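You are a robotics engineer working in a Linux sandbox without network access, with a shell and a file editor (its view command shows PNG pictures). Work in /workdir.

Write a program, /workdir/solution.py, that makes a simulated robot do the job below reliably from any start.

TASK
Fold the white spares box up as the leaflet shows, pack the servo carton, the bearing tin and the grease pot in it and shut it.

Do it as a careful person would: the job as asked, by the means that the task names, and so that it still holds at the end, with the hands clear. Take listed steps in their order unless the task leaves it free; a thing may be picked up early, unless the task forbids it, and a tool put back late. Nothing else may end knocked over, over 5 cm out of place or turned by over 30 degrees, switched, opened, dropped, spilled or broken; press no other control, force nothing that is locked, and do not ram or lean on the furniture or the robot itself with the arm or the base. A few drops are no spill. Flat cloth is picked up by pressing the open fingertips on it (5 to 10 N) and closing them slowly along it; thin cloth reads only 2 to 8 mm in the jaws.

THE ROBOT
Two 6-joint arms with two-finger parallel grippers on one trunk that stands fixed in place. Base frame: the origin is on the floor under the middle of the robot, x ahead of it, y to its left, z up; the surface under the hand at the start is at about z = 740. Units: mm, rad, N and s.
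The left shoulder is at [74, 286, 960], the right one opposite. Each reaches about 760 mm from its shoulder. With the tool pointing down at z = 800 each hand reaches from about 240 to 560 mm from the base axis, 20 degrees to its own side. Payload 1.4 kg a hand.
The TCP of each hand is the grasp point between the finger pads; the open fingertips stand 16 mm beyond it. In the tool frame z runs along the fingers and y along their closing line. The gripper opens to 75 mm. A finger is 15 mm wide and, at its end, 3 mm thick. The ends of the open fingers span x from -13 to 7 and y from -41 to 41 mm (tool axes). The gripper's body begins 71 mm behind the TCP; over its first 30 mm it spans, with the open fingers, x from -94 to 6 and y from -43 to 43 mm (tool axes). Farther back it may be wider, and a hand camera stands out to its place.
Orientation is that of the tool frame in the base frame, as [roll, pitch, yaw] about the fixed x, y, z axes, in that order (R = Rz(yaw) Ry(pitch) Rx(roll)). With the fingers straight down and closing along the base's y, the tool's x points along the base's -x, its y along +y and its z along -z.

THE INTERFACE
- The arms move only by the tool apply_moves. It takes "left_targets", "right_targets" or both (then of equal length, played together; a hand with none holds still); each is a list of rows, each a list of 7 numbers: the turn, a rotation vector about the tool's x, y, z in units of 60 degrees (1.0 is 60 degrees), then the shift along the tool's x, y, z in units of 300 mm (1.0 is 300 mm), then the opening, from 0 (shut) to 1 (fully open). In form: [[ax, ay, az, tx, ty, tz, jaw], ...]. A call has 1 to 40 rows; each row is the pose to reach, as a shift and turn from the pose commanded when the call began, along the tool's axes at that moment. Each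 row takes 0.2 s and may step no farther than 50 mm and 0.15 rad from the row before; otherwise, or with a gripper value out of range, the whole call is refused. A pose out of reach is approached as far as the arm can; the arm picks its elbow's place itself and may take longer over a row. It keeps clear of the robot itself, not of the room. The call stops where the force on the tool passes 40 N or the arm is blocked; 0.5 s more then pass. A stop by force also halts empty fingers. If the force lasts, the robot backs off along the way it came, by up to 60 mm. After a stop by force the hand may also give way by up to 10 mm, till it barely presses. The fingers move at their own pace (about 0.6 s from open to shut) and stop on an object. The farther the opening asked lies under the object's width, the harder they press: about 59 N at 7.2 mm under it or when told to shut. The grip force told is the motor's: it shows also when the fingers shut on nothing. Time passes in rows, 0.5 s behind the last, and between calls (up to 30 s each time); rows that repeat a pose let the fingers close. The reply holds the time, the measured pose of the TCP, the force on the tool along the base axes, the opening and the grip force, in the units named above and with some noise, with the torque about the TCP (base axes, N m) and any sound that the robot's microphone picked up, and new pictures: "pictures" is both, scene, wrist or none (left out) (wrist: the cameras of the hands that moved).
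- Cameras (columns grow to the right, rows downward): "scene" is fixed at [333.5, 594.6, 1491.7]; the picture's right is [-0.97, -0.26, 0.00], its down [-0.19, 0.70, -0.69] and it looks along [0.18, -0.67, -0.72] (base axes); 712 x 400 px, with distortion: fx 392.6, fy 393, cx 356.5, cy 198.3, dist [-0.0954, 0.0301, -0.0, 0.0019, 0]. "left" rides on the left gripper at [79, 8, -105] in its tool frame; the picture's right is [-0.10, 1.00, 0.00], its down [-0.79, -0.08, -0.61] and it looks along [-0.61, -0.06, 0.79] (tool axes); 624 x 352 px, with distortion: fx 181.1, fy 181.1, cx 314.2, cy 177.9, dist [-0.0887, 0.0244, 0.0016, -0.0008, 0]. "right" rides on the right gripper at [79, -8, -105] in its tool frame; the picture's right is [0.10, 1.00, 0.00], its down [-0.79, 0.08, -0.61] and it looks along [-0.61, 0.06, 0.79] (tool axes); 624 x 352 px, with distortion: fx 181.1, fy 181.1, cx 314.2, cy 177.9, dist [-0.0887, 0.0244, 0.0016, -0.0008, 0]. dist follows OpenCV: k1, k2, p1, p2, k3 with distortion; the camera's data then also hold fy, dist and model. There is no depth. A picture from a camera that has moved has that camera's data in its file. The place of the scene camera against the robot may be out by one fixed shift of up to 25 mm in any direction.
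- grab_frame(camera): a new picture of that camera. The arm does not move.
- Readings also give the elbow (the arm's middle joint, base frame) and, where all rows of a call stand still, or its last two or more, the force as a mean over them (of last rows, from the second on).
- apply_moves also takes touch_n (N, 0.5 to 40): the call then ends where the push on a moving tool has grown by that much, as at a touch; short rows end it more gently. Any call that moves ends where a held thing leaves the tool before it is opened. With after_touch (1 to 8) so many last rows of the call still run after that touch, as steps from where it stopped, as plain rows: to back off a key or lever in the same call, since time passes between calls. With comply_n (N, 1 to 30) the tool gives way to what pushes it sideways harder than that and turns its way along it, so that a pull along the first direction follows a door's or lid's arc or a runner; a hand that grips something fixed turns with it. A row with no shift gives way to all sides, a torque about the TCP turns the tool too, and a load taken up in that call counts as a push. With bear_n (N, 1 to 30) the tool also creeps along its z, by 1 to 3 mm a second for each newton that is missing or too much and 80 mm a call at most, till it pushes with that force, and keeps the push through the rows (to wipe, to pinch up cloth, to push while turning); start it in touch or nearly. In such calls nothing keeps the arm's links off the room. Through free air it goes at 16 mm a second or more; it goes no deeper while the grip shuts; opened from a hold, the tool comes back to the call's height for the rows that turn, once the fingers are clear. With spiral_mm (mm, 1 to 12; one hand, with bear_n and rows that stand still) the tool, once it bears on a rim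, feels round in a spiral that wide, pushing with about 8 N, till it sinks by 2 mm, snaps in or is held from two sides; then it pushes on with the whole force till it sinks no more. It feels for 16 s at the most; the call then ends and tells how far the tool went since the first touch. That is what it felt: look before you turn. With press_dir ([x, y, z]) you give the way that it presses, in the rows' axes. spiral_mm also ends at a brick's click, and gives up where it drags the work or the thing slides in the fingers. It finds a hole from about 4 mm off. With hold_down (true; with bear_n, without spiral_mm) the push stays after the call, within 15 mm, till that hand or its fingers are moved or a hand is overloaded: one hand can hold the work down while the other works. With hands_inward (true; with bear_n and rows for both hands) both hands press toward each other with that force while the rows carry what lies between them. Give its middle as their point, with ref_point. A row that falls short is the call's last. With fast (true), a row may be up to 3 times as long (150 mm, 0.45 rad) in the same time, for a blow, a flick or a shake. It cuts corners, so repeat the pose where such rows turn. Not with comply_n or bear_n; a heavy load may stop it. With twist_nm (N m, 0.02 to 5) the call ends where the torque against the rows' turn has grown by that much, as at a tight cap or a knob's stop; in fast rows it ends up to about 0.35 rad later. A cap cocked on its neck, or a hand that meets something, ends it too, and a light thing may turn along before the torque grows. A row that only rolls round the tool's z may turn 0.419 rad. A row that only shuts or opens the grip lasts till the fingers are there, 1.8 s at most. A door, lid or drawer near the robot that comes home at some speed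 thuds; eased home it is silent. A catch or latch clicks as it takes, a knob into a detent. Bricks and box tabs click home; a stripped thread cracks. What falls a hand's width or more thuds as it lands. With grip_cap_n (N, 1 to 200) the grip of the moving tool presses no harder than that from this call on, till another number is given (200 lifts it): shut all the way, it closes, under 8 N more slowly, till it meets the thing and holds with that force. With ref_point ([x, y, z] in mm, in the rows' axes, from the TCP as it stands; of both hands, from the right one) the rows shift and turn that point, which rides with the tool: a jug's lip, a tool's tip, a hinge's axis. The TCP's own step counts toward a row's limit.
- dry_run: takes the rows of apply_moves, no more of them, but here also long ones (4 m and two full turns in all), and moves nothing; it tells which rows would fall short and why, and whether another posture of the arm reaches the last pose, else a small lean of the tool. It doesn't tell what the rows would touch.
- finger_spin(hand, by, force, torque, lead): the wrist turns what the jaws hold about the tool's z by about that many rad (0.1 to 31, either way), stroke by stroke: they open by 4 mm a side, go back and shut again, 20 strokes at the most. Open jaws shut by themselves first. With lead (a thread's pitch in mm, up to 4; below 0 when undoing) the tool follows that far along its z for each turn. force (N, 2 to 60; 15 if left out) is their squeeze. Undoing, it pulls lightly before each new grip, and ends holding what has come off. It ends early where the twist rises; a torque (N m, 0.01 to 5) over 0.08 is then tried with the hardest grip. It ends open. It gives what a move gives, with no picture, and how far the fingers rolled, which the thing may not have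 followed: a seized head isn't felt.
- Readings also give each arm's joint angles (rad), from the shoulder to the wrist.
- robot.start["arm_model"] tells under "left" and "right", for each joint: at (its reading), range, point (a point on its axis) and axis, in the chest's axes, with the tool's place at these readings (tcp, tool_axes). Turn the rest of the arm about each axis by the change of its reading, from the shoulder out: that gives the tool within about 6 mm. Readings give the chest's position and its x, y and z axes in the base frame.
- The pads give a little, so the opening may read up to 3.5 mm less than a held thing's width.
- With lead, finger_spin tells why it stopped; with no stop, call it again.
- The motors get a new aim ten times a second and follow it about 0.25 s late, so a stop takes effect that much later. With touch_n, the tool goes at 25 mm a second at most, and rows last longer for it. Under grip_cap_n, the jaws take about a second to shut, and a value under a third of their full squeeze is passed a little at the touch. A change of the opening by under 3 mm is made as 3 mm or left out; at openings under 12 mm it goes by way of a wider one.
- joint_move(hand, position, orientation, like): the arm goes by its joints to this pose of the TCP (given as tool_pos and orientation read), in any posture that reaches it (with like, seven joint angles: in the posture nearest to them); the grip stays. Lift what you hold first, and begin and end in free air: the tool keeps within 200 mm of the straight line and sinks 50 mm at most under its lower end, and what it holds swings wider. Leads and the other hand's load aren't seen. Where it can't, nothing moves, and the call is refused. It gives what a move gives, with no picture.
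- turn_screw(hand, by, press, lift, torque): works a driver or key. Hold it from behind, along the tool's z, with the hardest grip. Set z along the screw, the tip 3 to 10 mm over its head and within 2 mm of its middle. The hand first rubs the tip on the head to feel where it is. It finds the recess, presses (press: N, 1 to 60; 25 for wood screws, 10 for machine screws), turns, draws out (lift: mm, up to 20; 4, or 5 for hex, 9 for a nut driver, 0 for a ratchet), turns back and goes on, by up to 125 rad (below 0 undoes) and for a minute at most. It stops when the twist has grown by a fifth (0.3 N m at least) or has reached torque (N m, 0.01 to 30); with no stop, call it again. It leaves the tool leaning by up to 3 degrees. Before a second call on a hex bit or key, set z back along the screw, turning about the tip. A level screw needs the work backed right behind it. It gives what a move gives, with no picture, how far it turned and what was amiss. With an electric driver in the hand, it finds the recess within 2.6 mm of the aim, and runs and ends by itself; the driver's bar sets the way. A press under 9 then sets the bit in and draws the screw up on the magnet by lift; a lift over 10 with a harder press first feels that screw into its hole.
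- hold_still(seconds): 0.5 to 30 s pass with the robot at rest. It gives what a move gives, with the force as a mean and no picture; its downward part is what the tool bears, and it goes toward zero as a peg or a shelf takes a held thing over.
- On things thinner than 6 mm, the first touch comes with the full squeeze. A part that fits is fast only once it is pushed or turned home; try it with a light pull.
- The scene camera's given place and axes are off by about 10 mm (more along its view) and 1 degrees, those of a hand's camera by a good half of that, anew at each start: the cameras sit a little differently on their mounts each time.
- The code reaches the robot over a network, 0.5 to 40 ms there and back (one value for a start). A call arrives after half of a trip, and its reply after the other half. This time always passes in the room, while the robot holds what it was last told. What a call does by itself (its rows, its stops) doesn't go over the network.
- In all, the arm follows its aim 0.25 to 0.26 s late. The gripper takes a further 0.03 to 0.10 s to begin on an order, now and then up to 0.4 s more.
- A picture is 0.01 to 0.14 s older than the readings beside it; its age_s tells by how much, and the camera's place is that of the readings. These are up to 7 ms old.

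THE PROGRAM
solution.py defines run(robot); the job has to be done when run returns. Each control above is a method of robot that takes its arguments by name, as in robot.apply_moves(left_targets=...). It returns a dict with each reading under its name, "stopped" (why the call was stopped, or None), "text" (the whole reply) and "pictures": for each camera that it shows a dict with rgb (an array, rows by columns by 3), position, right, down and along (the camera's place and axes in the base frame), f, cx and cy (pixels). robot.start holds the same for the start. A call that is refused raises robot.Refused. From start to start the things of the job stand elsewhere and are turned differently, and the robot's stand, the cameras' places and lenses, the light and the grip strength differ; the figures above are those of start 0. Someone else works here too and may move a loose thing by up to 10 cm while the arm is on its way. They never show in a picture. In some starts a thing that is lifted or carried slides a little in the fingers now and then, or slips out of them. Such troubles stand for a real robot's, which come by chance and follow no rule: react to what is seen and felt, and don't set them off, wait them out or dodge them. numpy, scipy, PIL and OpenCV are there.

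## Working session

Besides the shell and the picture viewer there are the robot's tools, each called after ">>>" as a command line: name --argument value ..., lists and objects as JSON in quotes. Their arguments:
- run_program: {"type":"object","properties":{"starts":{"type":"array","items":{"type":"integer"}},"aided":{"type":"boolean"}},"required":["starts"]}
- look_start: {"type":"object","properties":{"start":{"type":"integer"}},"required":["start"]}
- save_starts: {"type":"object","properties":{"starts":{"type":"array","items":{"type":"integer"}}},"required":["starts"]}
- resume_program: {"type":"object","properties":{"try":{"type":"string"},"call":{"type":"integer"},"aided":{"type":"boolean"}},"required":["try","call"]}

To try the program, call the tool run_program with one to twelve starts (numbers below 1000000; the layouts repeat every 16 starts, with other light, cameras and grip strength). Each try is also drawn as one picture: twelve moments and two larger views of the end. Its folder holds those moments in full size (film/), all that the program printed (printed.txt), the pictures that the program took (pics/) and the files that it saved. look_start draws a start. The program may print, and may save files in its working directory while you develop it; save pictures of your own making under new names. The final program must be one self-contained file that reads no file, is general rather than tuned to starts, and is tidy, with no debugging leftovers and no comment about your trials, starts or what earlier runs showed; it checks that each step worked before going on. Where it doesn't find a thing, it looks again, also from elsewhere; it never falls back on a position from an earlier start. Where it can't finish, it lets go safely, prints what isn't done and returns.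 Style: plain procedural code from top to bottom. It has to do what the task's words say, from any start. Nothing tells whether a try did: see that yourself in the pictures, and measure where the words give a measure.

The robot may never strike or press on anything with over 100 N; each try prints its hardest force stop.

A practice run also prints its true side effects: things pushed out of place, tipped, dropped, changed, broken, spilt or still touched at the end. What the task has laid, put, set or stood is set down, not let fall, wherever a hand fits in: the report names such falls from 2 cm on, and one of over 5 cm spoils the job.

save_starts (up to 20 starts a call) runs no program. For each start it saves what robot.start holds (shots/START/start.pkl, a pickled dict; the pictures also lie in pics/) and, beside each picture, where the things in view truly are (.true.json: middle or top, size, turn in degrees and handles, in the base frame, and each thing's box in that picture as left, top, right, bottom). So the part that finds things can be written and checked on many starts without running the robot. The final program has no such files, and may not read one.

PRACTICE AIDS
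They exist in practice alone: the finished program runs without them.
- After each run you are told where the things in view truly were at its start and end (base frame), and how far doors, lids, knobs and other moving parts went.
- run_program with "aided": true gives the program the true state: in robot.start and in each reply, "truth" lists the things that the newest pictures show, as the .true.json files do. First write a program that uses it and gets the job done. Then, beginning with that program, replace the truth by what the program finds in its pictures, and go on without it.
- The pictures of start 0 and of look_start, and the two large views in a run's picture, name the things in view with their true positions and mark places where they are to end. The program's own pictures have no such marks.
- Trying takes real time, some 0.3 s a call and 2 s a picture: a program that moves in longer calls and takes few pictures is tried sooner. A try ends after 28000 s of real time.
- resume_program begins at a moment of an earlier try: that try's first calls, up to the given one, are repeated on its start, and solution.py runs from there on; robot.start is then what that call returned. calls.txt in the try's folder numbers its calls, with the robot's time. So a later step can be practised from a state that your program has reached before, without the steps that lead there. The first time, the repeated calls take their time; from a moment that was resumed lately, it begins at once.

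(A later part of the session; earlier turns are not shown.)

```bash
cd /workdir; cat src/d_ready.py
```

```text
# --------------------------------------------------------------- getting ready

def measure(shot):
    """Learn a camera's and its arm's errors from a picture of the flat blank."""
    fresh = shot["camera"] not in S["white"]
    tips = find_fingertips(shot) if fresh and shot["camera"] != "scene" else None
    if tips is not None:
        fit_mount(shot, tips)
    for searching in (True,) if fresh else (False, True):
        prior, cov = belief()
        start = prior.copy()
        if searching:
            start[PLACE] = find_box(shot, range(-44, 45, 4) if S["white"] else range(-180, 180, 4))
        if searching and (not fresh or np.abs(start - prior)[PLACE].max() > 55):
            prior[PLACE] = start[PLACE]
            cov[PLACE, PLACE] += np.square([60, 60, 0.3])
        x, cov, matches, points = refine([shot], start, prior, cov, (24, 16, 10, 6, 4, 3, 3))
        note("fit", None, x=x); say("  measure", shot["camera"][0], searching, tips is not None, matches, points, ints(x[PLACE] * (1, 1, 57.3)))  #D
        if matches > max(60, 0.55 * points):
            S["x"], S["cov"] = x, cov
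            if fresh:
                learn_white(shot)
            return True
    return False


def find_blank(robot):
    """Find the flat blank in the scene camera's picture, and plan where to work on it."""
    shot = develop(dict(robot.start["pictures"]["scene"], camera="scene", jaws={hand: opening(hand) for hand in HANDS},
                        joints={hand: read_joints(hand) for hand in HANDS}))
    for hand in HANDS:
        resync(hand)
    if not measure(shot):
        park(*HANDS)
        shot = snap("scene")
        if not measure(shot):
            raise Trouble("the flat box was not found")
    S["mirror"] = 1 if np.cos(S["x"][BOX + 5]) > 0 else -1
    S["hands"], S["stage"] = HANDS[::S["mirror"]], "body"
    nearest, farthest = blank_points(S["x"][PLACE])[:, 0].min(), free_depth(shot)
    depth = np.clip(nearest + 100, 385, 400)
    S["blank place"] = table_place(min(depth, farthest - 178), 30, 20)
    S["body place"] = table_place(min(depth, farthest - 140), 30, 20)
    S["lid place"] = table_place(min(depth, farthest - 140), -60, 0)
    S["shut place"] = table_place(min(420, farthest - 105), -10, -80)
    say("plan", ints(vec(nearest, farthest)), [ints(S[k + " place"] * (1, 1, 57.3)) for k in ("blank", "body", "lid", "shut")])  #D


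def blank_points(place):
    """Points all over the flat blank, lying at a place."""
    points = np.vstack([EDGE_PLACE, corners((-45, 0, 45), range(-140, 260, 40), (0,))])
    return (points @ rot(UP * place[2]).T)[:, :2] + place[:2]


def meet_blank():
    """Let both hand cameras find the blank."""
    for higher in (30, 80, 130):
        middle = blank_points(S["x"][PLACE]).mean(0)
        travel({hand: [over(hand, max(middle[0], 350), middle[1] + 150 * SIDE[hand], 130 + higher)] for hand in HANDS})
        if all([measure(shot) for shot in [snap(hand) for hand in HANDS]]):
            return
    raise Trouble("the hand cameras do not find the flat box")


def survey(views):
    """Look at the flat blank from some sides, to learn where the hands truly are."""
    for hand, other in (HANDS, HANDS[::-1]):
        park(other)
        for x, y, z, turn, lean in views:
            side, (box_x, box_y) = SIDE[hand], S["x"][PLACE[:2]]
            travel({hand: [over(hand, max(box_x, 350) + x, box_y + y * side, z, turn * side, (0, lean * side))]})
            measure(snap(hand))


def drag_blank(goal):
    """Slide the blank to a place with a fingertip of each hand on it."""
    start, change, spots = S["x"][PLACE], way_to(goal), {}
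    for hand, y in zip(S["hands"], (200, -155)):
        middle = at(0, y, 0, 0, frame=plan_frame(start + change / 2))[0]
        spots[hand] = (np.clip(400 - middle[0], -55, 55), y)

    def pose(hand, share, z, force=0.0, pull=0.0):
        point, ahead = (at(*spots[hand], z, 0, frame=plan_frame(start + f * change))[0] for f in (share, share + 0.01))
        return (*over(hand, *point[:2], z, jaw=0)[:3], pull * unit(ahead - point) - force * UP)

    travel({hand: [pose(hand, 0, 60)] for hand in HANDS})
    move({hand: [pose(hand, 0, CARD - 2), pose(hand, 0, CARD - 2, 6)] for hand in HANDS}, rest=1)
    move({hand: [pose(hand, f, CARD - 2, 6, 3.5) for f in (0.03, 0.25, 0.5, 0.75, 1)] for hand in HANDS}, step=14, rest=1)
    lift_off(*HANDS, height=60)
    S["x"][PLACE] = start + change
    loosen_box(12, 4)


def settle_blank():
    """Bring the blank to its place, and finish measuring the arms there."""
    for _ in range(5):
        if lies_at(S["blank place"], 14, 4):
            survey([(-10, 0, 150, 0, 0), (40, 20, 70, 40, 0), (-20, -50, 70, -50, -15), (20, 40, 90, 70, -20)])
        if lies_at(S["blank place"], 18, 5):
            S["cov"][:BOX], S["cov"][:, :BOX] = 0, 0
            S["cov"][range(BOX), range(BOX)] = 1e-10
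            return
        attempt("slide the flat box", drag_blank, S["blank place"])
        meet_blank()
    raise Trouble("could not move the flat box to where the hands reach it")


# -------------------------------------------------------------- the three parts

def find_parts(names):
    """Look over the table with the right hand until these parts are found."""
    missing = list(names)
    for x, y in ((420, -230), (340, -140), (480, -320), (480, -110), (330, -330), (400, 20)):
        travel({"right": [over("right", x, y, 195)]})
        shot = snap("right")
        for name in list(missing):
            found = find_part(shot, name)
            if found is not None:
                S["parts"][name] = found[0]
                missing.remove(name)
                spotted(name, found)  #D
        if not missing:
            return
    raise Trouble("the %s was not found" % missing[0])


def inside(name, margin=0.0):
    """Whether a part lies on the box's floor, clear of where the wings and the flap go."""
    origin, axes = plan_frame()
    x, y, _ = ((part_corners(name, S["parts"][name]) - origin) @ axes).T
    return np.abs(x).max() < 81 + margin and -54 - margin < y.min() and y.max() < 68 + margin


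def grasp_for(name):
    """The pose round a part that comes easily to the arm and keeps clear of the chest and of other things."""
    x, y, yaw = S["parts"][name]
    length, width = PARTS[name][:2]
    ahead, boxed = bearing("right", vec(x, y))[0], S["stage"] == "turned" and inside(name, 25)
    others = np.vstack([part_corners(other, place) for other, place in S["parts"].items() if other != name])[:, :2]
    if S["stage"] == "turned":
        origin, axes = plan_frame()
        walls = EDGE_PLACE[EDGE_PANEL == 0] * vec(1, 0.95, 1) @ axes.T + origin
        others = np.vstack([others, walls[:, :2]])
    turns = np.arange(-90, 91, 15) if length == width else (np.degrees(yaw) - ahead + 90) % 180 - vec(270, 90, -90)
    options = []
    for turn in turns[np.abs(turns) < 104]:
        for lean in (-10, 0, 12, 24)[:2 if x > 330 else 4]:
            pose = reachable("right", over("right", x, y, 4 + CARD * boxed, turn, -lean * way2(ahead + turn), width + (14 if boxed else 22)))
            q = joints_for("right", pose, home_joints("right", pose[0]))
            solid = np.vstack(arm_parts("right", q, pose[2])[:5])
            chest = np.maximum(solid[:, 0] - 160, solid[:, 2] - 872).min()
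            spots = (pose[0] + corners((5, -8, -20, -40)[:3 + boxed], (-pose[2] / 2 - 3, pose[2] / 2 + 3), (0,)) @ pose[1].T)[:, :2]
            room = np.linalg.norm(spots[:, None] - others, axis=2).min()
            cost = abs(turn) / 90 + lean / 30 + 12 * abs(pose[1][2, 1]) + max(28 - chest, 0) / 3 + max(12 - room, 0) / 2
            options.append((cost, pose))
    return min(options, key=lambda option: option[0])[1]


def carry_part(name, point, heading, height):
    """Pick a part up, carry it just high enough and set it down at a point."""
    hand, width = "right", PARTS[name][1]
    past_lid = [over(hand, S["x"][BOX], S["x"][BOX + 1] - 170, height + 40)] * (S["stage"] == "turned" and not inside(name, 25))
    if past_lid:
        travel({hand: past_lid})
    for _ in range(4):
        before = S["parts"][name]
        travel({hand: [raised(grasp_for(name), 115, JAW), raised(grasp_for(name), 75, JAW)]})
        found = find_part(snap(hand), name)
        if found is None:
            find_parts([name])
            continue
        S["parts"][name] = found[0]
        spotted(name, found)  #D
        if np.hypot(*(found[0] - before)[:2]) < 15:
            break
    tip, tool, jaw, _ = grasp = grasp_for(name)
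    move({hand: [raised(grasp, 58), (tip, tool, jaw, -1.5 * UP)]}, step=20)
    move({hand: [(tip, tool, 0, -UP)]}, rest=5, grip_cap_n=30)
    low, held = hand_pose(hand)[0][2] - TABLE, opening(hand)
    say("  grasp", name, held, low, ints(hand_pose(hand)[0] - tip))  #D
    if abs(held - width + 1) > 5:
        raise Trouble("the fingers did not get the " + name)
    goal = (point + UP * low, about("z", heading - np.degrees(np.arctan2(-tool[1, 0], -tool[0, 0]))) @ tool, 0, -3 * UP)
    way = [grasp] + [(pose[0], *goal[1:]) for pose in past_lid if point[1] > pose[0][1]] + [goal]
    move({hand: [raised(pose, low + height, 0) for pose in [grasp] + way + [goal]] + [goal]}, step=25, rest=1, slips=0)
    if opening(hand) < held - 6:
        raise Trouble("the %s slipped out" % name)
    move({hand: [(*goal[:2], held + 11, -UP)]}, rest=2, grip_cap_n=200)
    lift_off(hand, height=height + 30)
    S["parts"][name] = vec(*point[:2], np.radians(heading))


def needed_room():
    """Points of the table that the box will pass over."""
    stops = [S["x"][PLACE], S["blank place"], S["lid place"]] if S["stage"] == "body" else [S["x"][PLACE]]
    places = [a + f * way_to(b, a) for a, b in zip(stops, stops[1:]) for f in np.linspace(0, 1, 7)]
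    body = [S[key][:2] + radius * way2(angle) for key in ("lid place", "shut place")
            for angle in range(0, 360, 10) for radius in (40, 90, 130)]
    return np.vstack([blank_points(place) for place in places + [S["shut place"]]] + [body])


def well_placed(point, room, margin):
    reach = bearing("right", point)[1]
    return point[0] > 320 - margin and reach < 485 + margin and np.linalg.norm(room - point[:2], axis=1).min() > 72 - margin


def put_aside(name):
    """Move a part to the nearest spot that the box will not cover and that the hand reaches well."""
    room, here = needed_room(), S["parts"][name][:2]
    others = np.array([place[:2] for other, place in S["parts"].items() if other != name])
    spots = [spot[:2] for spot in corners(range(330, 580, 10), range(-385, -150, 10), (0,))
             if well_placed(spot, room, 0) and np.linalg.norm(others - spot[:2], axis=1).min() > 76]
    if not spots:
        raise Trouble("there is no free spot for the " + name)
    spot = min(spots, key=lambda spot: np.linalg.norm(spot - here))
    carry_part(name, vec(*spot, TABLE), bearing("right", spot)[0], 62 if S["stage"] == "turned" else 42)


def clear_table():
    """Move the parts out of the way of the folding."""
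    park("left")
    for _ in range(7):
        find_parts(PARTS)
        room = needed_room()
        names = [name for name in PARTS if not well_placed(S["parts"][name], room, 12)]
        if not names:
            return
        for name in sorted(names, key=lambda name: S["parts"][name][1]):
            if not attempt("move the %s aside" % name, put_aside, name):
                break
    raise Trouble("could not move the parts out of the way")


def check_packing():
    """Look into the box, and then over the table for what is not in it."""
    travel({"right": [at(15 * S["mirror"], 30, 150, 90 + 15 * S["mirror"], (0, 10), JAW)]})
    shot = snap("right")
    found = {name: find_part(shot, name) for name in PARTS}
    S["parts"].update({name: part[0] for name, part in found.items() if part is not None})
    [spotted(name, part) for name, part in found.items() if part is not None]  #D
    if None in found.values():
        find_parts([name for name in PARTS if found[name] is None])


def pack():
    park("left")
    check_packing()
    for name, x, y in (("grease pot", 0, -22), ("bearing tin", -42, 20), ("servo carton", 42, 20)):
        if not inside(name):
            if not inside(name, 25) and not well_placed(S["parts"][name], np.zeros((1, 2)), 25):
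                put_aside(name)
            carry_part(name, at(x * S["mirror"], y, CARD, 0)[0], np.degrees(S["x"][BOX + 5]) + 90, 62)
    check_packing()
```

```bash
cd /workdir; cat src/f_lid.py src/z_dbg.py
```

```text
# ------------------------------------------------------------------- the lid

def lid_frame(back, lid):
    """Origin on the lid's crease; axes across the lid, along it and out of its inner face."""
    return vec(0, *(vec(74.1, 1.5) + 51 * way2(back))), about("x", back + lid)


def lid_slope():
    return fold("back") + fold("lid")


def raise_lid(end):
    """Tip the box to get a finger under its lid, and swing the lid and the back wall up."""
    hand, other = S["hands"]
    origin, axes = plan_frame()
    foot, first = vec(0, -75.6, 0), lid_slope()

    def grip(tilt, down=0.0):
        turn = about("x", tilt)
        return at(0, -70.6, 21, 0, (0, 0), 5, (0, 0, -down), frame=(origin + axes @ (foot - turn @ foot), axes @ turn))

    def pose(y, z, forward=0.0, up=0.0):
        return at(0, y, z, 0, (0, -45), 0, (0, -forward, up))

    def pushing(degrees, force):
        (c, s), back = way2(degrees), min(degrees, 92)
        y, z = vec(74.1, 1.5) + 51 * way2(back) + 112 * way2(degrees) + 3 * vec(s, -c)
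        return pose(y, z - 0.6 * max(45 - degrees, 0), force * s, force * c)

    pinch_front(0)
    travel({hand: [pose(335, 90)]})
    if first < 8:
        move({other: [grip(10)], hand: [pose(325, 10)]}, step=10)
    move({hand: [pose(325, 8), pose(250, 8)]}, step=15)
    tsay("  tilted")  #D
    move({other: [grip(0, 5)], hand: [pose(243, 18, 0, 0.6)]}, step=10)
    expect("back", 48, 20)
    expect("lid", 0.6 * max(end - 104, 0), 10)
    move({hand: [pushing(a, 1.7) for a in (25, 45, 60, 75)]}, step=20)
    steer(hand, [pushing(a, 2 if a < 95 else 2.7) for a in np.arange(end, 84, -12)[::-1]], 5, 2)
    move({hand: [pushing(a, 0) for a in (100, 85, 70, 55)] + [pose(235, 120), pose(270, 165), pose(265, 225)]}, step=20)
    tsay("  let go")  #D
    S["stage"] = "open"
    let_go(other)


def flatten_lid():
    """Lay the lid on the table again, to work on its flap."""
    hand, other = S["hands"]

    def pose(degrees, force=0.0):
        c, s = way2(degrees)
        return at(0, 74 + 120 * c, 3 + 120 * s, 0, (0, -10), 0, (0, force * s, -force * c))

    first = max(fold("back") + 15, 30)
    pinch_front(0, 5)
    expect("back", 4, 12)
    travel({hand: [raised(pose(first), 215)]})
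    move({hand: [pose(first)]})
    move({hand: [pose(a, force) for a, force in ((45, 0.5), (30, 1), (15, 2), (0, 4)) if a < first]}, step=12, rest=15)
    move({hand: [pose(15, 1), pose(30), pose(45), pose(62)]}, step=12)
    S["stage"] = "lid"
    let_go(other)


def fold_flap():
    hand, other = S["hands"]
    if fold("flap") < 15:
        expect("flap", 19, 15)
        nip(hand, (0, 262.6), (0, 1), 43.4, 0, (0, 0))
    else:
        hold(other, 0, 175, 0, (5, 28))
        bend_over(hand, other, "flap", (0, 262.6), (0, 1), 43.4, 0, (0, -10), 275, 170, 4)
    expect("back", fold("back"), 3)


def turn_box():
    park(S["hands"][0])
    slide_box(S["shut place"], 50)
    S["stage"] = "turned"
    expect("back", fold("back"), 7)
    expect("lid", fold("lid"), 5)


def on_wing(side, back, lid, wing, jaw, away=0.0, force=(0, 0, 0)):
    """Fingers astride a wing, from the flap's end."""
    origin, axes = lid_frame(back, lid)
    out, along, (c, s) = vec(side * way2(wing)[0], 0, way2(wing)[1]), vec(0, 1, 0), way2(wing / 26 - 5)
    up, across = c * along - s * out, c * out + s * along
    tip = vec(87.2 * side, 106, 0) + 34 * out + away * up
    return placed(origin + axes @ tip, axes @ np.array([across, np.cross(-up, across), -up]).T, jaw, force)


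def wings_in():
    return lid_slope() > 126 and min(fold("wing-"), fold("wing+")) > 75


def tuck_wings():
    """Take a wing in each hand, turn them in together, and carry the lid down till they are between the side walls."""
    hand, other = S["hands"]
    wing = {side: fold(panel("wing", side)) for side in (-1, 1)}
    sides, rest = {hand: -1, other: 1}, vec(fold("back"), fold("lid"))
    taken = rest + max(108 - rest.sum(), 0) * vec(0.8, 0.2)

    def hook(share, gap, up=0.0, pull=0.0):
        (origin, axes), (c, s) = lid_frame(*rest + share * (taken - rest)), way2(wing[-1])
        x, y, z = origin + axes @ vec(-87.2 - 35 * c, 120, 35 * s)
        return at(x - gap * s, y + gap * c, z - 14 + up, wing[-1], (0, 0), 60, (0, -pull, 0), 1)

    def both(folds, turned, jaw=0.0, away=0.0, force=(0, 0, 0)):
        return {h: [on_wing(side, *folds, wing[side] + f * (90 - wing[side]), jaw, away, force) for f in turned]
                for h, side in sides.items()}

    def grasp(hand):
        move({hand: [on_wing(sides[hand], *taken, wing[sides[hand]], 0, 0, (0, -1.5 * (sides[hand] < 0), 0))]}, step=8, rest=4, grip_cap_n=40)
        tsay("  pinched j%.1f %s" % (opening(hand), ints((hand_pose(hand)[0] - aimed_pose(hand)[0]) @ plan_frame()[1])))  #D
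        if not 0.8 < opening(hand) < 8:
            raise Trouble("the fingers did not get a wing")

    pinch_front(50, 5)
    for name, spread in (("back", 20), ("lid", 20), ("wing-", 35), ("wing+", 35)):
        expect(name, fold(name), spread)
    travel({hand: [hook(0, 14, 50)]})
    move({hand: [hook(0, 14), hook(0.35, 2, 0, 0.7), hook(0.7, 2, 0, 1.5)]}, step=12, rest=1)
    tsay("  hooked")  #D
    tip, tool, _, force = on_wing(-1, *taken, wing[-1], 0, 0, (0, -1.5, 0))
    move({hand: [(tip + 7 * unit(force), tool, 18, force)]}, step=8)
    grasp(hand)
    move({hand: [on_wing(-1, *taken, wing[-1], 0, 0, (0, -0.5, -2))]})
    let_go(other)
    travel({other: [at(130, -70, 150, 0, (0, 0), 40), on_wing(1, *taken, wing[1], 55, 50)]})
    move({other: [on_wing(1, *taken, wing[1], 55)]}, step=15)
    grasp(other)
    move(both(taken, (0, 1 / 3, 2 / 3, 1), force=(0, -0.3, -1)), step=10, rest=1)
    tsay("  twisted")  #D
    for folds in ((90, max(taken[1], 26)), (92, max(taken[1], 36)), (93, max(taken[1], 43)), (92, 50), (91, 54)):
        move(both(folds, (1,), force=(0, -0.7, -1.5)), step=8, rest=1)
        tsay("  %d,%d %s" % (*folds, " ".join("%s j%.1f" % (ints((hand_pose(h)[0] - aimed_pose(h)[0]) @ plan_frame()[1]), opening(h)) for h in S["hands"])))  #D
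    move(both((91, 54), (1,), 14), rest=2, grip_cap_n=200)
    move({h: [on_wing(side, 91, 54, 90, 14, 22), raised(on_wing(side, 84, 45, 90, 14, 45), 185)] for h, side in sides.items()}, step=12)
    for name, degrees in (("back", 90), ("lid", 52), ("wing-", 88), ("wing+", 88)):
        expect(name, degrees, 0)


def push_lid():
    """Cradle the corner of lid and flap between the fingers and push it down into the box."""
    hand, other = S["hands"]

    def cradle(total, down=0.0, out=0.0, width=26):
        elevation = np.interp(total, (145, 165, 180), (104, 112, 100))
        corner = vec(74.1, 52.5) + 137.5 * way2(total) + 2 * way2(total - 45)
        q, p = width * way2(total - elevation)
        y, z = corner + (q * way2(total + 90) - p * way2(total)) / 2 + out * way2(elevation)
        return at(0, y, z, 0, (0, elevation - 90), width, (0, 0.8 * (152 < total < 168), -down))

    park(other)
    total = lid_slope()
    expect("lid", 87, 15)
    expect("back", 90, 2)
    if total < 170:
        travel({hand: [cradle(total, out=45, width=40)]})
        move({hand: [cradle(total, out=8, width=36), cradle(total, 2)]}, step=10, rest=1)
        for slope, down in ((150, 4), (157, 4), (165, 5), (172, 6), (178, 7)):
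            if slope > total:
                move({hand: [cradle(slope, down)]}, step=8, rest=1)
                tsay("  %d %s" % (slope, ints((hand_pose(hand)[0] - aimed_pose(hand)[0]) @ plan_frame()[1])))  #D
        lift_off(hand, height=95)
    travel({hand: [at(0, -42, 95, 0, (0, 8))]})
    move({hand: [at(0, -42, 62, 0, (0, 8)), at(0, -42, 52, 0, (0, 8), 0, (0, 0, -10))]}, step=10, rest=10)
    tsay("  pressed %s" % ints(fingers(hand)))  #D
    lift_off(hand, height=120)


def shut_box():
    if not wings_in():
        return tuck_wings() if lies_at(S["shut place"], 22, 10) else turn_box()
    push_lid()


# -------------------------------------------------------------------- the job

def get_ready(robot):
    begin(robot)
    S["tag"] = "find"  #D
    find_blank(robot)
    meet_blank()
    survey([(30, 20, 80, 40, 0)])
    gauge()  #D
    S["tag"] = "clear"  #D
    clear_table()
    S["tag"] = "drag"  #D
    meet_blank()
    settle_blank()
    gauge()  #D
    observe()
    checkpoint("ready")  #D


def fold_body():
    for side in (1, -1):
        persist("fold up side wall %d" % side, lambda: fold(panel("side", side)) > 70, fold_side, side, tries=7)
        persist("slide the box back", lambda: lies_at(S["body place"], 18, 6), drag_blank, S["body place"])
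    for end in (1, -1):
        persist("fold in the ears %d" % end, lambda: min(ear_angles(end)) >= 62, fold_ears, end)
    persist("raise the front", lambda: fold("front") > 38, raise_front, tries=7)
    persist("roll the front over", rolled, roll_front)
    persist("lock the tabs", lambda: S["clicks"] > 1 or S["presses"] > 2, press_tabs)
    persist("press the back ears in", lambda: min(ear_angles(1)) > 88, press_ears)


def fold_lid():
    S["stage"] = "lid"
    persist("slide the box over", lambda: lies_at(S["lid place"], 20, 6), slide_box, S["lid place"], 0)
    persist("raise the back wall", lambda: fold("back") > 32, raise_lid, 100)
    persist("lay the lid down", lambda: fold("back") < 12, flatten_lid)
    persist("fold the flap", lambda: fold("flap") > 88, fold_flap, tries=7)
    persist("raise the lid", lambda: fold("back") > 32, raise_lid, 120)


def pack_and_shut():
    persist("turn the box", lambda: lies_at(S["shut place"], 14, 6), turn_box)
    persist("pack the parts", lambda: all(map(inside, PARTS)), pack)
    persist("shut the lid", lambda: wings_in() and lid_slope() > 174, shut_box, tries=8)
    park(*HANDS)


# ---- development only
import pickle, copy, time
np.set_printoptions(suppress=True)
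LOG=[]; OUT=[]; SEEN={}; CK={}; TRUE={}; THINGS={}
FIX=True
def ints(v): return ','.join('%d'%round(float(a)) for a in v)
def note(kind,reply,shot=None,x=None):
    e={'kind':kind,'tag':S.get('tag'),'x':(S['x'] if x is None else x).copy(),'aim':dict(S['aim']),'stage':S.get('stage')}
    if reply is not None:
        e['reply']={k:v for k,v in reply.items() if k not in('pictures','text')}
        for t in reply.get('truth',[]):
            THINGS[t['name']]=t
            if 'now' in t and t['name'][17:] in NAMES: TRUE[NAMES[t['name'][17:]]]=t['now']
        for k,v in reply.items():
            if (k in('heard','stopped') or 'out of reach' in k) and v: say('!!',k[:12],str(v)[:90])
    if kind=='snap': e['shot']={k:v for k,v in shot.items() if k not in('smooth','level','robot')}; e['cov']=S['cov'].copy()
    LOG.append(e)
def say(*a):
    OUT.append(' '.join(str(np.round(v,1)) if isinstance(v,(np.ndarray,float)) else str(v) for v in a))
def dump():
    pickle.dump({'ck':CK,'log':LOG,'S':{k:v for k,v in S.items() if k not in('robot','reply')}},open('log.pkl','wb'))
    open('out.txt','w').write('\n'.join(OUT)+'\n')
NAMES={'left side':'side-','right side':'side+','left front ear':'front ear-','right front ear':'front ear+','left back ear':'back ear-','right back ear':'back ear+','front wall':'front','wall top':'top','inner wall':'inner','back wall':'back','lid':'lid','lid flap':'flap','left lid wing':'wing-','right lid wing':'wing+'}
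def short(k): return k.replace(' ear','E').replace('front','F').replace('back','B').replace('side','S').replace('wing','W').replace('inner','I').replace('top','T')
def tsay(label):
    b=THINGS.get('white spares box'); now={k:round(v) for k,v in TRUE.items()}
    if b: now['box']='%d,%d,%d,%d'%(b['centre'][0],b['centre'][1],b['yaw'],b['tilt'])
    ch={k:v for k,v in now.items() if (v!=SEEN.get(k) if k=='box' else abs(v-SEEN.get(k,0))>1)}; SEEN.update(ch)
    say(label,'|',' '.join('%s=%s'%(short(k),v) for k,v in sorted(ch.items())))
def tplace(t):
    p=vec(*t['centre'][:2],np.radians(t['yaw']))
    if 'gauge' not in S: return p
    a,b=S['gauge']; d=wrap(b[2]-a[2]); return vec(*(b[:2]+rot(UP*d)[:2,:2]@(p-a)[:2]),p[2]+d)
def gauge():
    if 'white spares box' in THINGS:
        S.pop('gauge',None); S['gauge']=(tplace(THINGS['white spares box']),S['x'][PLACE].copy()); say('gauge',ints(way_to(S['gauge'][1],S['gauge'][0])*(1,1,57.3)),'at',ints(S['gauge'][1]*(1,1,57.3)))
def spotted(name,found):
    if name in THINGS:
        d=found[0]-tplace(THINGS[name]); say('  seen',name,ints(found[0][:2]),'err',ints(d[:2]),'%d'%((np.degrees(d[2])+90)%180-90) if 'cart' in name else '','e%.1f'%found[1])
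def judge(found):
    x=found[0]; note('fit',None,x=x); o='OBS t%d %d/%d'%(S['reply'].get('clock',0),found[2],found[3])
    if 'white spares box' in THINGS:
        e=way_to(x[PLACE],tplace(THINGS['white spares box'])); bad={k:np.degrees(x[FOLD+CREASES.index(k)])-v for k,v in TRUE.items()}
        o+=' err '+ints(e*(1,1,57.3))+' '+' '.join('%s%+d'%(short(k),v) for k,v in bad.items() if abs(v)>3.5)
        wrong=[k for k,v in bad.items() if abs(v)>(22 if k in('top','inner') else 12)]
        if wrong or np.hypot(*e[:2])>12:
            o+=' VIS!'
            if FIX:
                for k,v in TRUE.items(): x[FOLD+CREASES.index(k)]=np.radians(v)
                if np.hypot(*e[:2])>12: x[PLACE]-=e
                found=(x,found[1],1000,1000)
    tsay(o); return found
def mishap(t):
    import traceback; tsay('TROUBLE %s %s'%(str(t)[:110],[(f.name,f.lineno) for f in traceback.extract_tb(t.__traceback__)][1:3]))
    if 'truth' in S['robot'].start:
        for h in HANDS: snap(h)
class Counted:
    def __init__(s,r,n): s.r=r; s.n=n; s.Refused=r.Refused; s.start=r.start
    def __getattr__(s,k):
        f=getattr(s.r,k)
        def g(**kw):
            r=f(**kw); s.n+=1
            return r
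        return g
def checkpoint(name):
    if 'RESUME' in globals() and S['robot'].n==N0[0]: return
    CK[name]=(S['robot'].n,copy.deepcopy({k:({a:b for a,b in v.items() if a!='pictures'} if k=='reply' else v) for k,v in S.items() if k!='robot'}),dict(TRUE),dict(THINGS))
    say('CK',name,S['robot'].n); dump()
    if name==globals().get('STOP'): raise KeyboardInterrupt
N0=[0]
def job(robot):
    get_ready(robot); fold_body(); fold_lid(); pack_and_shut()
def run(robot):
    t0=time.time()
    try:
        if 'RESUME' in globals():
            import base64
            n,st,tr,th=pickle.loads(base64.b64decode(RESUME)); S.update(st); TRUE.update(tr); THINGS.update(th); S['robot']=Counted(robot,n); N0[0]=n
            exec(ENTRY,globals())
        else: job(Counted(robot,0))
        tsay('DONE')
    except KeyboardInterrupt: pass
    except Exception as e:
        import traceback; say('EXC',repr(e)[:150],[(f.name,f.lineno) for f in traceback.extract_tb(e.__traceback__)][1:])
        try: S['tag']='exc'; [snap(c) for c in HANDS+('scene',)]; tsay('at exc')
        except Exception: pass
    say('END wall %d cpu %d clock %d'%(time.time()-t0,time.process_time(),S['reply'].get('clock',0)),' '.join('%s=%d'%(short(k),v) for k,v in sorted(TRUE.items()))); dump()
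```

```bash
cd /workdir; cat o.sh rs.py dev/ed.py dev/dry2.py dev/v2.py
```

```text
#!/bin/bash
# o.sh RUN [from-pattern] [extra grep -v pattern]: log of each start from the first line matching
cd /workdir; for d in runs/$(printf %03d $1)_*; do echo "== $d"; awk -v p="${2:-.}" 'f||$0~p{f=1;print}' $d/out.txt | grep -Ev "^  (measure|seen|grasp)|^gauge${3:+|$3}" | cut -c1-${W:-150}; done
#!/usr/bin/env python3
# rs.py RUN CKNAME ENTRYCODE : append the checkpoint to solution.py; prints try and call for resume_program
import sys,glob,pickle,base64,os
d=glob.glob('/workdir/runs/%03d_*'%int(sys.argv[1]))[0]
cks=pickle.load(open(d+'/log.pkl','rb'))['ck']; ck=cks[[k for k in cks if k.startswith(sys.argv[2])][-1]]
open('/workdir/solution.py','a').write('\nRESUME=%r\nENTRY=%r\n'%(base64.b64encode(pickle.dumps(ck)),sys.argv[3]))
print('try',os.path.basename(d),'call',ck[0])
def sub(f,a,b):
    f='/workdir/'+(f if '/' in f else [x for x in ('src/a_core.py','src/b_vision.py','src/c_poses.py','src/d_ready.py','src/e_fold.py','src/f_lid.py','src/z_dbg.py') if x[4]==f][0])
    s=open(f).read(); assert s.count(a)==1,(f,s.count(a),a); open(f,'w').write(s.replace(a,b))
# offline clearance check on src: dry2.py mirror x0 'code'
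import sys,pickle,collections,glob
import numpy as np
np.set_printoptions(precision=1,suppress=True,linewidth=170)
import os
def _sub(s):
    for p in filter(None,os.environ.get('SUB','').split(';;')): s=s.replace(*p.split('=>'))
    return s
for f in sorted(glob.glob('/workdir/src/[a-y]_*.py')): exec(compile(_sub(''.join(l if not l.rstrip().endswith('#D') else l[:len(l)-len(l.lstrip())]+'pass\n' for l in open(f))),f.split('/')[-1],'exec'))
st=pickle.load(open('/workdir/shots/8/start.pkl','rb'))
class R: start=st; Refused=KeyError
begin(R)
nop=lambda *a,**k:None
note=say=tsay=checkpoint=resync=spotted=mishap=gauge=nop
ints=lambda v:''
class DD(dict):
    def __missing__(s,k): return np.zeros(3)
S['reply']=DD(); S['robot'].hold_still=nop
def opening(h):
    f=sys._getframe(1).f_code.co_name
    if f=='carry_part': return PARTS[sys._getframe(1).f_locals['name']][1]
    return {'nip':sys._getframe(1).f_locals.get('length',0)+18,'pinch_front':9,'grasp':3}.get(f,S['jaw'][h])
def read_joints(h,r=None): return S['aim'][h]
def hand_pose(h): return aimed_pose(h)[:2]
def snap(c): return None
def find_part(s,n): return (S['parts'][n],1)
def measure(s): return True
def observe(): travel({h:[viewpoint(h)] for h in HANDS})
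NM=['tip','finger','fback','body','cyl','cam','stick','j5','wrist','fore']; RAD=np.array([4,12,14,18,31,17,7,49,53,40.])
def spheres(h,q,jaw):
    tip,Rm,ax,P=forward(h,q); out=[]
    T=lambda *v:tip+Rm@vec(*v)
    for s in(-1,1):
        out+=[(0,T(0,s*(jaw/2+1),-4)),(1,T(-10,s*(jaw/2+2),-35)),(2,T(-8,s*(jaw/2+8),-70)),(2,T(-45,s*(jaw/2+8),-68)),(2,T(-80,s*(jaw/2+8),-80))]
        out+=[(3,T(x,s*25,-105)) for x in(-12,-44,-76)]
    out+=[(4,T(-44,0,-z)) for z in(125,155,185)]
    out+=[(5,T(86,8*SIDE[h],-131))]+[(6,T(-44+130*f,8*SIDE[h]*f,-165+34*f)) for f in(.4,.6,.8)]
    out+=[(7,P[4]),(8,P[3]),(8,(P[3]+P[4])/2)]
    e=P[2]; u=unit(P[3]-e); n=np.cross(u,ax[2])
    out+=[(9,P[3]+(e-P[3])*f+n*60*f*.8) for f in(.15,.3,.45,.6)]
    return np.array([k for k,_ in out]),np.array([p for _,p in out])
def plate(frames,name,p):
    o,A=frames[name]; l=(p-o)@A; ol=PANELS[name][3].astype(np.float32)
    d=np.array([max(0,-cv2.pointPolygonTest(ol,(float(a),float(b)),True)) for a,b in l[:,:2]])
    return np.hypot(d,l[:,2])-1.5
REP=collections.OrderedDict(); ROWS=collections.Counter(); XS=[None]
def rec(k,v,w):
    d=REP.setdefault(S.get('tag'),{})
    if k not in d or v<d[k][0]:
        f=sys._getframe(2); ch=[]
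        while f and f.f_code.co_name!='<module>':
            if f.f_code.co_name not in('play','move','travel','go','step'): ch.append('%s:%d'%(f.f_code.co_name,f.f_lineno))
            f=f.f_back
        d[k]=(v,w+('@'+'<'.join(ch[:2]) if k!='far' and v<(45 if k=='arms' else 15) else ''))
_reach=reachable
def reachable(h,p):
    r=_reach(h,p); a=np.degrees(np.linalg.norm(rotvec(r[1]@p[1].T)))
    if a>1 and sys._getframe(1).f_code.co_name!='grasp_for': rec('lean',-a,h[0])
    return r
PAN=True
def play(tracks,**o):
    fr=panel_frames(XS[0] if XS[0] is not None else S['x']); n=max(map(len,tracks.values())); ROWS[S.get('tag')]+=n+2.5
    free=sys._getframe(1).f_code.co_name=='travel'
    for i in range(n):
        for h,t in tracks.items():
            def led(q,f): return forward(h,q+wind_up(h,q,f)*1.07)[:2]
            a,b=led(S['aim'][h],S['push'][h]),led(t[i][0],t[i][2])
            rec('row',50-np.linalg.norm(b[0]-b[1][:,2]*16-a[0]+a[1][:,2]*16),h[0]+'mm'); rec('row',(.15-np.linalg.norm(rotvec(a[1].T@b[1])))*333,h[0]+'rad')
            S['aim'][h],S['jaw'][h],S['push'][h]=t[i]
        sp={h:spheres(h,S['aim'][h],S['jaw'][h]) for h in HANDS}
        (k,p),(k2,p2)=sp['left'],sp['right']; d=np.linalg.norm(p[:,None]-p2,axis=2)-RAD[k][:,None]-RAD[k2]
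        a,b=np.unravel_index(d.argmin(),d.shape); rec('arms',d.min(),NM[k[a]]+'/'+NM[k2[b]])
        def led(h):
            q=S['aim'][h]; return q+wind_up(h,q,S['push'][h])*1.07
        (k,p),(k2,p2)=[spheres(h,led(h),S['jaw'][h]) for h in HANDS]; d=np.linalg.norm(p[:,None]-p2,axis=2)-RAD[k][:,None]-RAD[k2]
        a,b=np.unravel_index(d.argmin(),d.shape); rec('arms',d.min(),'C:'+NM[k[a]]+'/'+NM[k2[b]]+'#%d/%d'%(i,n))
        if os.environ.get('V') and d.min()<45: print(S['tag'],sys._getframe(2).f_lineno,i,n,round(d.min()),NM[k[a]],NM[k2[b]],(p[a]-plan_frame()[0])@plan_frame()[1],(p2[b]-plan_frame()[0])@plan_frame()[1])
        for h,kk,pp in (('left',k,p),('right',k2,p2)):
            q=led(h); lo,hi=S['model'][h]['range'].T; m=np.minimum(q-lo,hi-q)+.05; rec('joint',100*m.min(),'C:%s%d'%(h[0],m.argmin()+1))
            d=np.hypot(np.maximum(pp[:,0]-160,0),np.maximum(pp[:,2]-875,0))-RAD[kk]; d[kk==9]=999; rec('beam',d.min(),'C:'+h[0]+NM[kk[d.argmin()]])
        for h in tracks:
            k,p=sp[h]; q=S['aim'][h]; lo,hi=S['model'][h]['range'].T; m=np.minimum(q-lo,hi-q); rec('joint',100*m.min(),'%s%d'%(h[0],m.argmin()+1))
            d=np.hypot(np.maximum(p[:,0]-160,0),np.maximum(p[:,2]-875,0))-RAD[k]; d[k==9]=999; rec('beam',d.min(),h[0]+NM[k[d.argmin()]])
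            d=p[:,0]+1.15*RAD[k]-.57*(p[:,2]-740); rec('far',-d.max(),h[0]+NM[k[d.argmax()]])
            d=(p[:,2]-740-RAD[k]); d[k==0]=99; rec('table',d.min(),h[0]+NM[k[d.argmin()]])
            for name in PANELS:
                if (free or PAN) and (abs(fr[name][1][2,2])<.999 or fr[name][0][2]>745):
                    d=plate(fr,name,p)-RAD[k]
                    if d.min()<(12 if free else 0) and (free or k[d.argmin()]>1): rec(h[0]+('~' if free else ':')+name,d.min(),NM[k[d.argmin()]])
def report():
    for t,d in REP.items(): print('%-11s %3.0fs'%(t,ROWS[t]*.2),' '.join('%s=%d(%s)'%(k,v,w) for k,(v,w) in d.items() if v<{'arms':int(os.environ.get('ARMS',42)),'joint':8,'beam':25,'table':5,'row':2,'far':15-far}.get(k,99)))
def setf(**k):
    for n,v in k.items():
        for c in CREASES:
            if c.rstrip('+-')==n.replace('_',' '): expect(c,v,1)
def step(tag,f,*a,after={},**k):
    if ONLY and not any(tag.startswith(o) for o in ONLY):
        after=dict({'roll':dict(front=90,top=80,inner=99),'flatten':dict(back=4),'flapnip':dict(flap=19)}.get(tag,{}),**after)
        if tag=='raise2' or tag=='raise1': S['stage']='open'
        if tag=='flatten': S['stage']='lid'
        if tag=='turn': S['stage']='turned'; S['x'][PLACE]=S['shut place']
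        if tag=='slide': S['x'][PLACE]=S['lid place']
        for n,v in after.items(): (setf(**{n:v}) if n not in CREASES else expect(n,v,1))
        for h in HANDS: p=_reach(h,viewpoint(h)); S['aim'][h]=joints_for(h,p,home_joints(h,p[0]))
        return
    S['tag']=tag; XS[0]=S['x'].copy()
    try: f(*a)
    except Trouble as e:
        import traceback; print(tag,'TROUBLE',e,[(f.name,f.lineno) for f in traceback.extract_tb(e.__traceback__)][1:])
    for n,v in after.items(): (setf(**{n:v}) if n not in CREASES else expect(n,v,1))
    XS[0]=None; S['tag']=tag+'/obs'
    try: observe()
    except Trouble as e: print(tag,'obs TROUBLE',e)
def chain():
    for side in(1,-1):
        n=panel('side',side); step('nip%d'%side,fold_side,side,after={n:19}); step('side%d'%side,fold_side,side,after={n:84}); S['x'][PLACE]=S['body place']
    step('ears1',fold_ears,1,after={'back_ear':72}); step('ears-1',fold_ears,-1,after={'front_ear':72})
    step('fnip',raise_front,after={'top':15,'inner':5}); step('front',raise_front,after={'front':51,'top':34,'inner':18,'front_ear':85,'side':88})
    step('roll',roll_front,after={'side':89,'front_ear':90}); step('pears',press_ears,after={'back_ear':93})
    S['stage']='lid'
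    step('slide',slide_box,S['lid place'],0); step('raise1',raise_lid,100,after={'back':48,'lid':0}); step('flatten',flatten_lid)
    step('flapnip',fold_flap); step('flap',fold_flap,after={'flap':98}); step('raise2',raise_lid,120,after={'back':50,'lid':10})
    step('turn',turn_box); step('pack',pack); step('tuck',tuck_wings); step('push',push_lid)
if __name__=='__main__':
    S['mirror']=m=int(sys.argv[1]); far=float(sys.argv[2]); near=float(sys.argv[3]); ONLY=sys.argv[4:]
    S['hands'],S['stage']=HANDS[::m],'body'
    depth = np.clip(near + 100, 385, 400)
    S["blank place"] = table_place(min(depth, far - 178), 30, 20)
    S["body place"] = table_place(min(depth, far - 140), 30, 20)
    S["lid place"] = table_place(min(depth, far - 140), -60, 0)
    S["shut place"] = table_place(min(420, far - 105), -10, -80)
    S['x'][PLACE]=S['blank place']
    S['parts']={'grease pot':vec(400,-340,0),'bearing tin':vec(480,-370,0),'servo carton':vec(520,-290,.4)}
    for h in HANDS: p=viewpoint(h); S['aim'][h]=joints_for(h,p,home_joints(h,p[0]))
    chain(); report()
# loads src/*.py into this namespace + helpers for logged runs
import sys,pickle,glob,os,time
import numpy as np,cv2
np.set_printoptions(precision=1,suppress=True,linewidth=170)
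for _f in sorted(glob.glob('/workdir/src/[a-y]_*.py')): exec(compile(open(_f).read(),_f,'exec'))
note=lambda *a,**k:None
NAMES={'left side':'side-','right side':'side+','left front ear':'front ear-','right front ear':'front ear+','left back ear':'back ear-','right back ear':'back ear+','front wall':'front','wall top':'top','inner wall':'inner','back wall':'back','lid':'lid','lid flap':'flap','left lid wing':'wing-','right lid wing':'wing+'}
def tangles(tr): return {NAMES[t['name'][17:]]:t['now'] for t in tr or [] if 'now' in t and t['name'][17:] in NAMES}
def tbox(tr):
    for t in tr or []:
        if t['name']=='white spares box': return t['centre'],t['yaw'],t['tilt']
def rundir(n=None):
    ds=sorted(glob.glob('/workdir/runs/*'),key=lambda d:int(os.path.basename(d).split('_')[0]))
    return ds[-1] if n in(None,'-') else [x for x in ds if str(n) in (os.path.basename(x).lstrip('0'),os.path.basename(x).lstrip('0').split('_')[0])][0]
def pad(x):
    if x.shape[0]==STATES: return x.copy()
    if x.ndim==1: return np.r_[x,np.zeros(6)]
    c=np.eye(STATES); c[:-6,:-6]=x; return c
def load(n=None):
    D=pickle.load(open(rundir(n)+'/log.pkl','rb')); S.update(D['S']); S['x']=pad(S['x']); S['cov']=pad(S['cov']); return D['log']
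def shots(L):
    out=[]; last=None; ang={}
    for i,e in enumerate(L):
        if 'reply' in e and 'left_tool_pos' in e['reply']: last=e['reply']
        if 'reply' in e: ang.update(tangles(e['reply'].get('truth')))
        if e['kind']=='snap':
            s=dict(e['shot']); s.update(i=i,k=len(out),tag=e['tag'],x0=pad(e['x']),cov0=pad(e['cov']),truth=e['reply'].get('truth'),ang=dict(ang))
            if 'jaws' not in s: s['joints']={h:read_joints(h,last) for h in HANDS}; s['jaws']={h:last[h+'_opening'] for h in HANDS}
            s['x1']=None
            for f in L[i+1:i+5]:
                if f['kind']=='fit': s['x1']=pad(f['x']); break
                if f['kind']!='snap': break
            out.append(s)
    return out
def dev(s):
    if 'level' not in s: S['x']=s['x0'].copy(); develop(s)
    return s
def draw(s,x=None,z=1,crop=None,gamma=.75,mask=False):
    dev(s); im=(255*(s['rgb']/255.)**gamma).astype(np.uint8)
    if mask: im[cv2.morphologyEx(s['robot'],cv2.MORPH_GRADIENT,np.ones((2,2)))>0]=(0,128,255)
    im=cv2.resize(im,None,fx=z,fy=z,interpolation=cv2.INTER_CUBIC if z>1 else cv2.INTER_AREA)
    if x is not None:
        v=outline(s,x)
        for p,g in zip(v['pixels'],edge_peaks(s,v,1)[1].max(1,initial=0)>.2): cv2.circle(im,tuple(np.round(((p+.5)*z-.5)*16).astype(int)),12,(0,200,0) if g else (255,0,0),-1,shift=4)
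    if crop is not None: im=im[int(crop[1]*z):int(crop[3]*z),int(crop[0]*z):int(crop[2]*z)].copy()
    if s['camera']!='scene': im=im[::-1,::-1].copy()
    cv2.putText(im,'%s %s'%(s.get('k',''),s['tag'] or ''),(4,14),0,.45,(255,255,0),1)
    return im
def sheet(ims,cols,name='a'):
    h=max(i.shape[0] for i in ims); w=max(i.shape[1] for i in ims); rows=-(-len(ims)//cols)
    W=np.zeros((rows*h,cols*w,3),np.uint8)
    for k,i in enumerate(ims): W[k//cols*h:k//cols*h+i.shape[0],k%cols*w:k%cols*w+i.shape[1]]=i
    cv2.imwrite('/workdir/pics/%s.png'%name,W[...,::-1])
def boxcrop(s,w=200,h=170):
    c=project(s,camera_pose(s,s['x0']),box_frame(s['x0'])[0]+[0,0,40]); u=int(np.clip(c[0]-w/2,0,712-w)); v=int(np.clip(c[1]-h/2,0,400-h)); return (u,v,u+w,v+h)
def pic(s,x=None,z=1,mask=False):
    return draw(s,x,2*z,boxcrop(s,312,176),mask=mask) if s['camera']=='scene' else draw(s,x,z,mask=mask)
if __name__=='__main__':
    L=load(sys.argv[1]); SS=shots(L)
    if len(sys.argv)==2:
        t=None
        for s in SS: print(('| %s: '%s['tag'] if s['tag']!=t else '')+'%d%s'%(s['k'],s['camera'][0]),end=' '); t=s['tag']
        print(); sys.exit()
    sel=[s for part in sys.argv[2].split(',') for s in (eval('SS[%s]'%part) if ':' in part else [SS[int(part)]])]
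    opt=sys.argv[3] if len(sys.argv)>3 else ''
    if 's' in opt: sel=[s for s in sel if s['camera']=='scene']
    if 'w' in opt: sel=[s for s in sel if s['camera']!='scene']
    z=1.5 if 'b' in opt else .75
    sheet([pic(s,(s['x1'] if s['x1'] is not None else s['x0']) if 'o' in opt else None,z,'m' in opt) for s in sel],min(len(sel),2 if 'b' in opt else 3))
```

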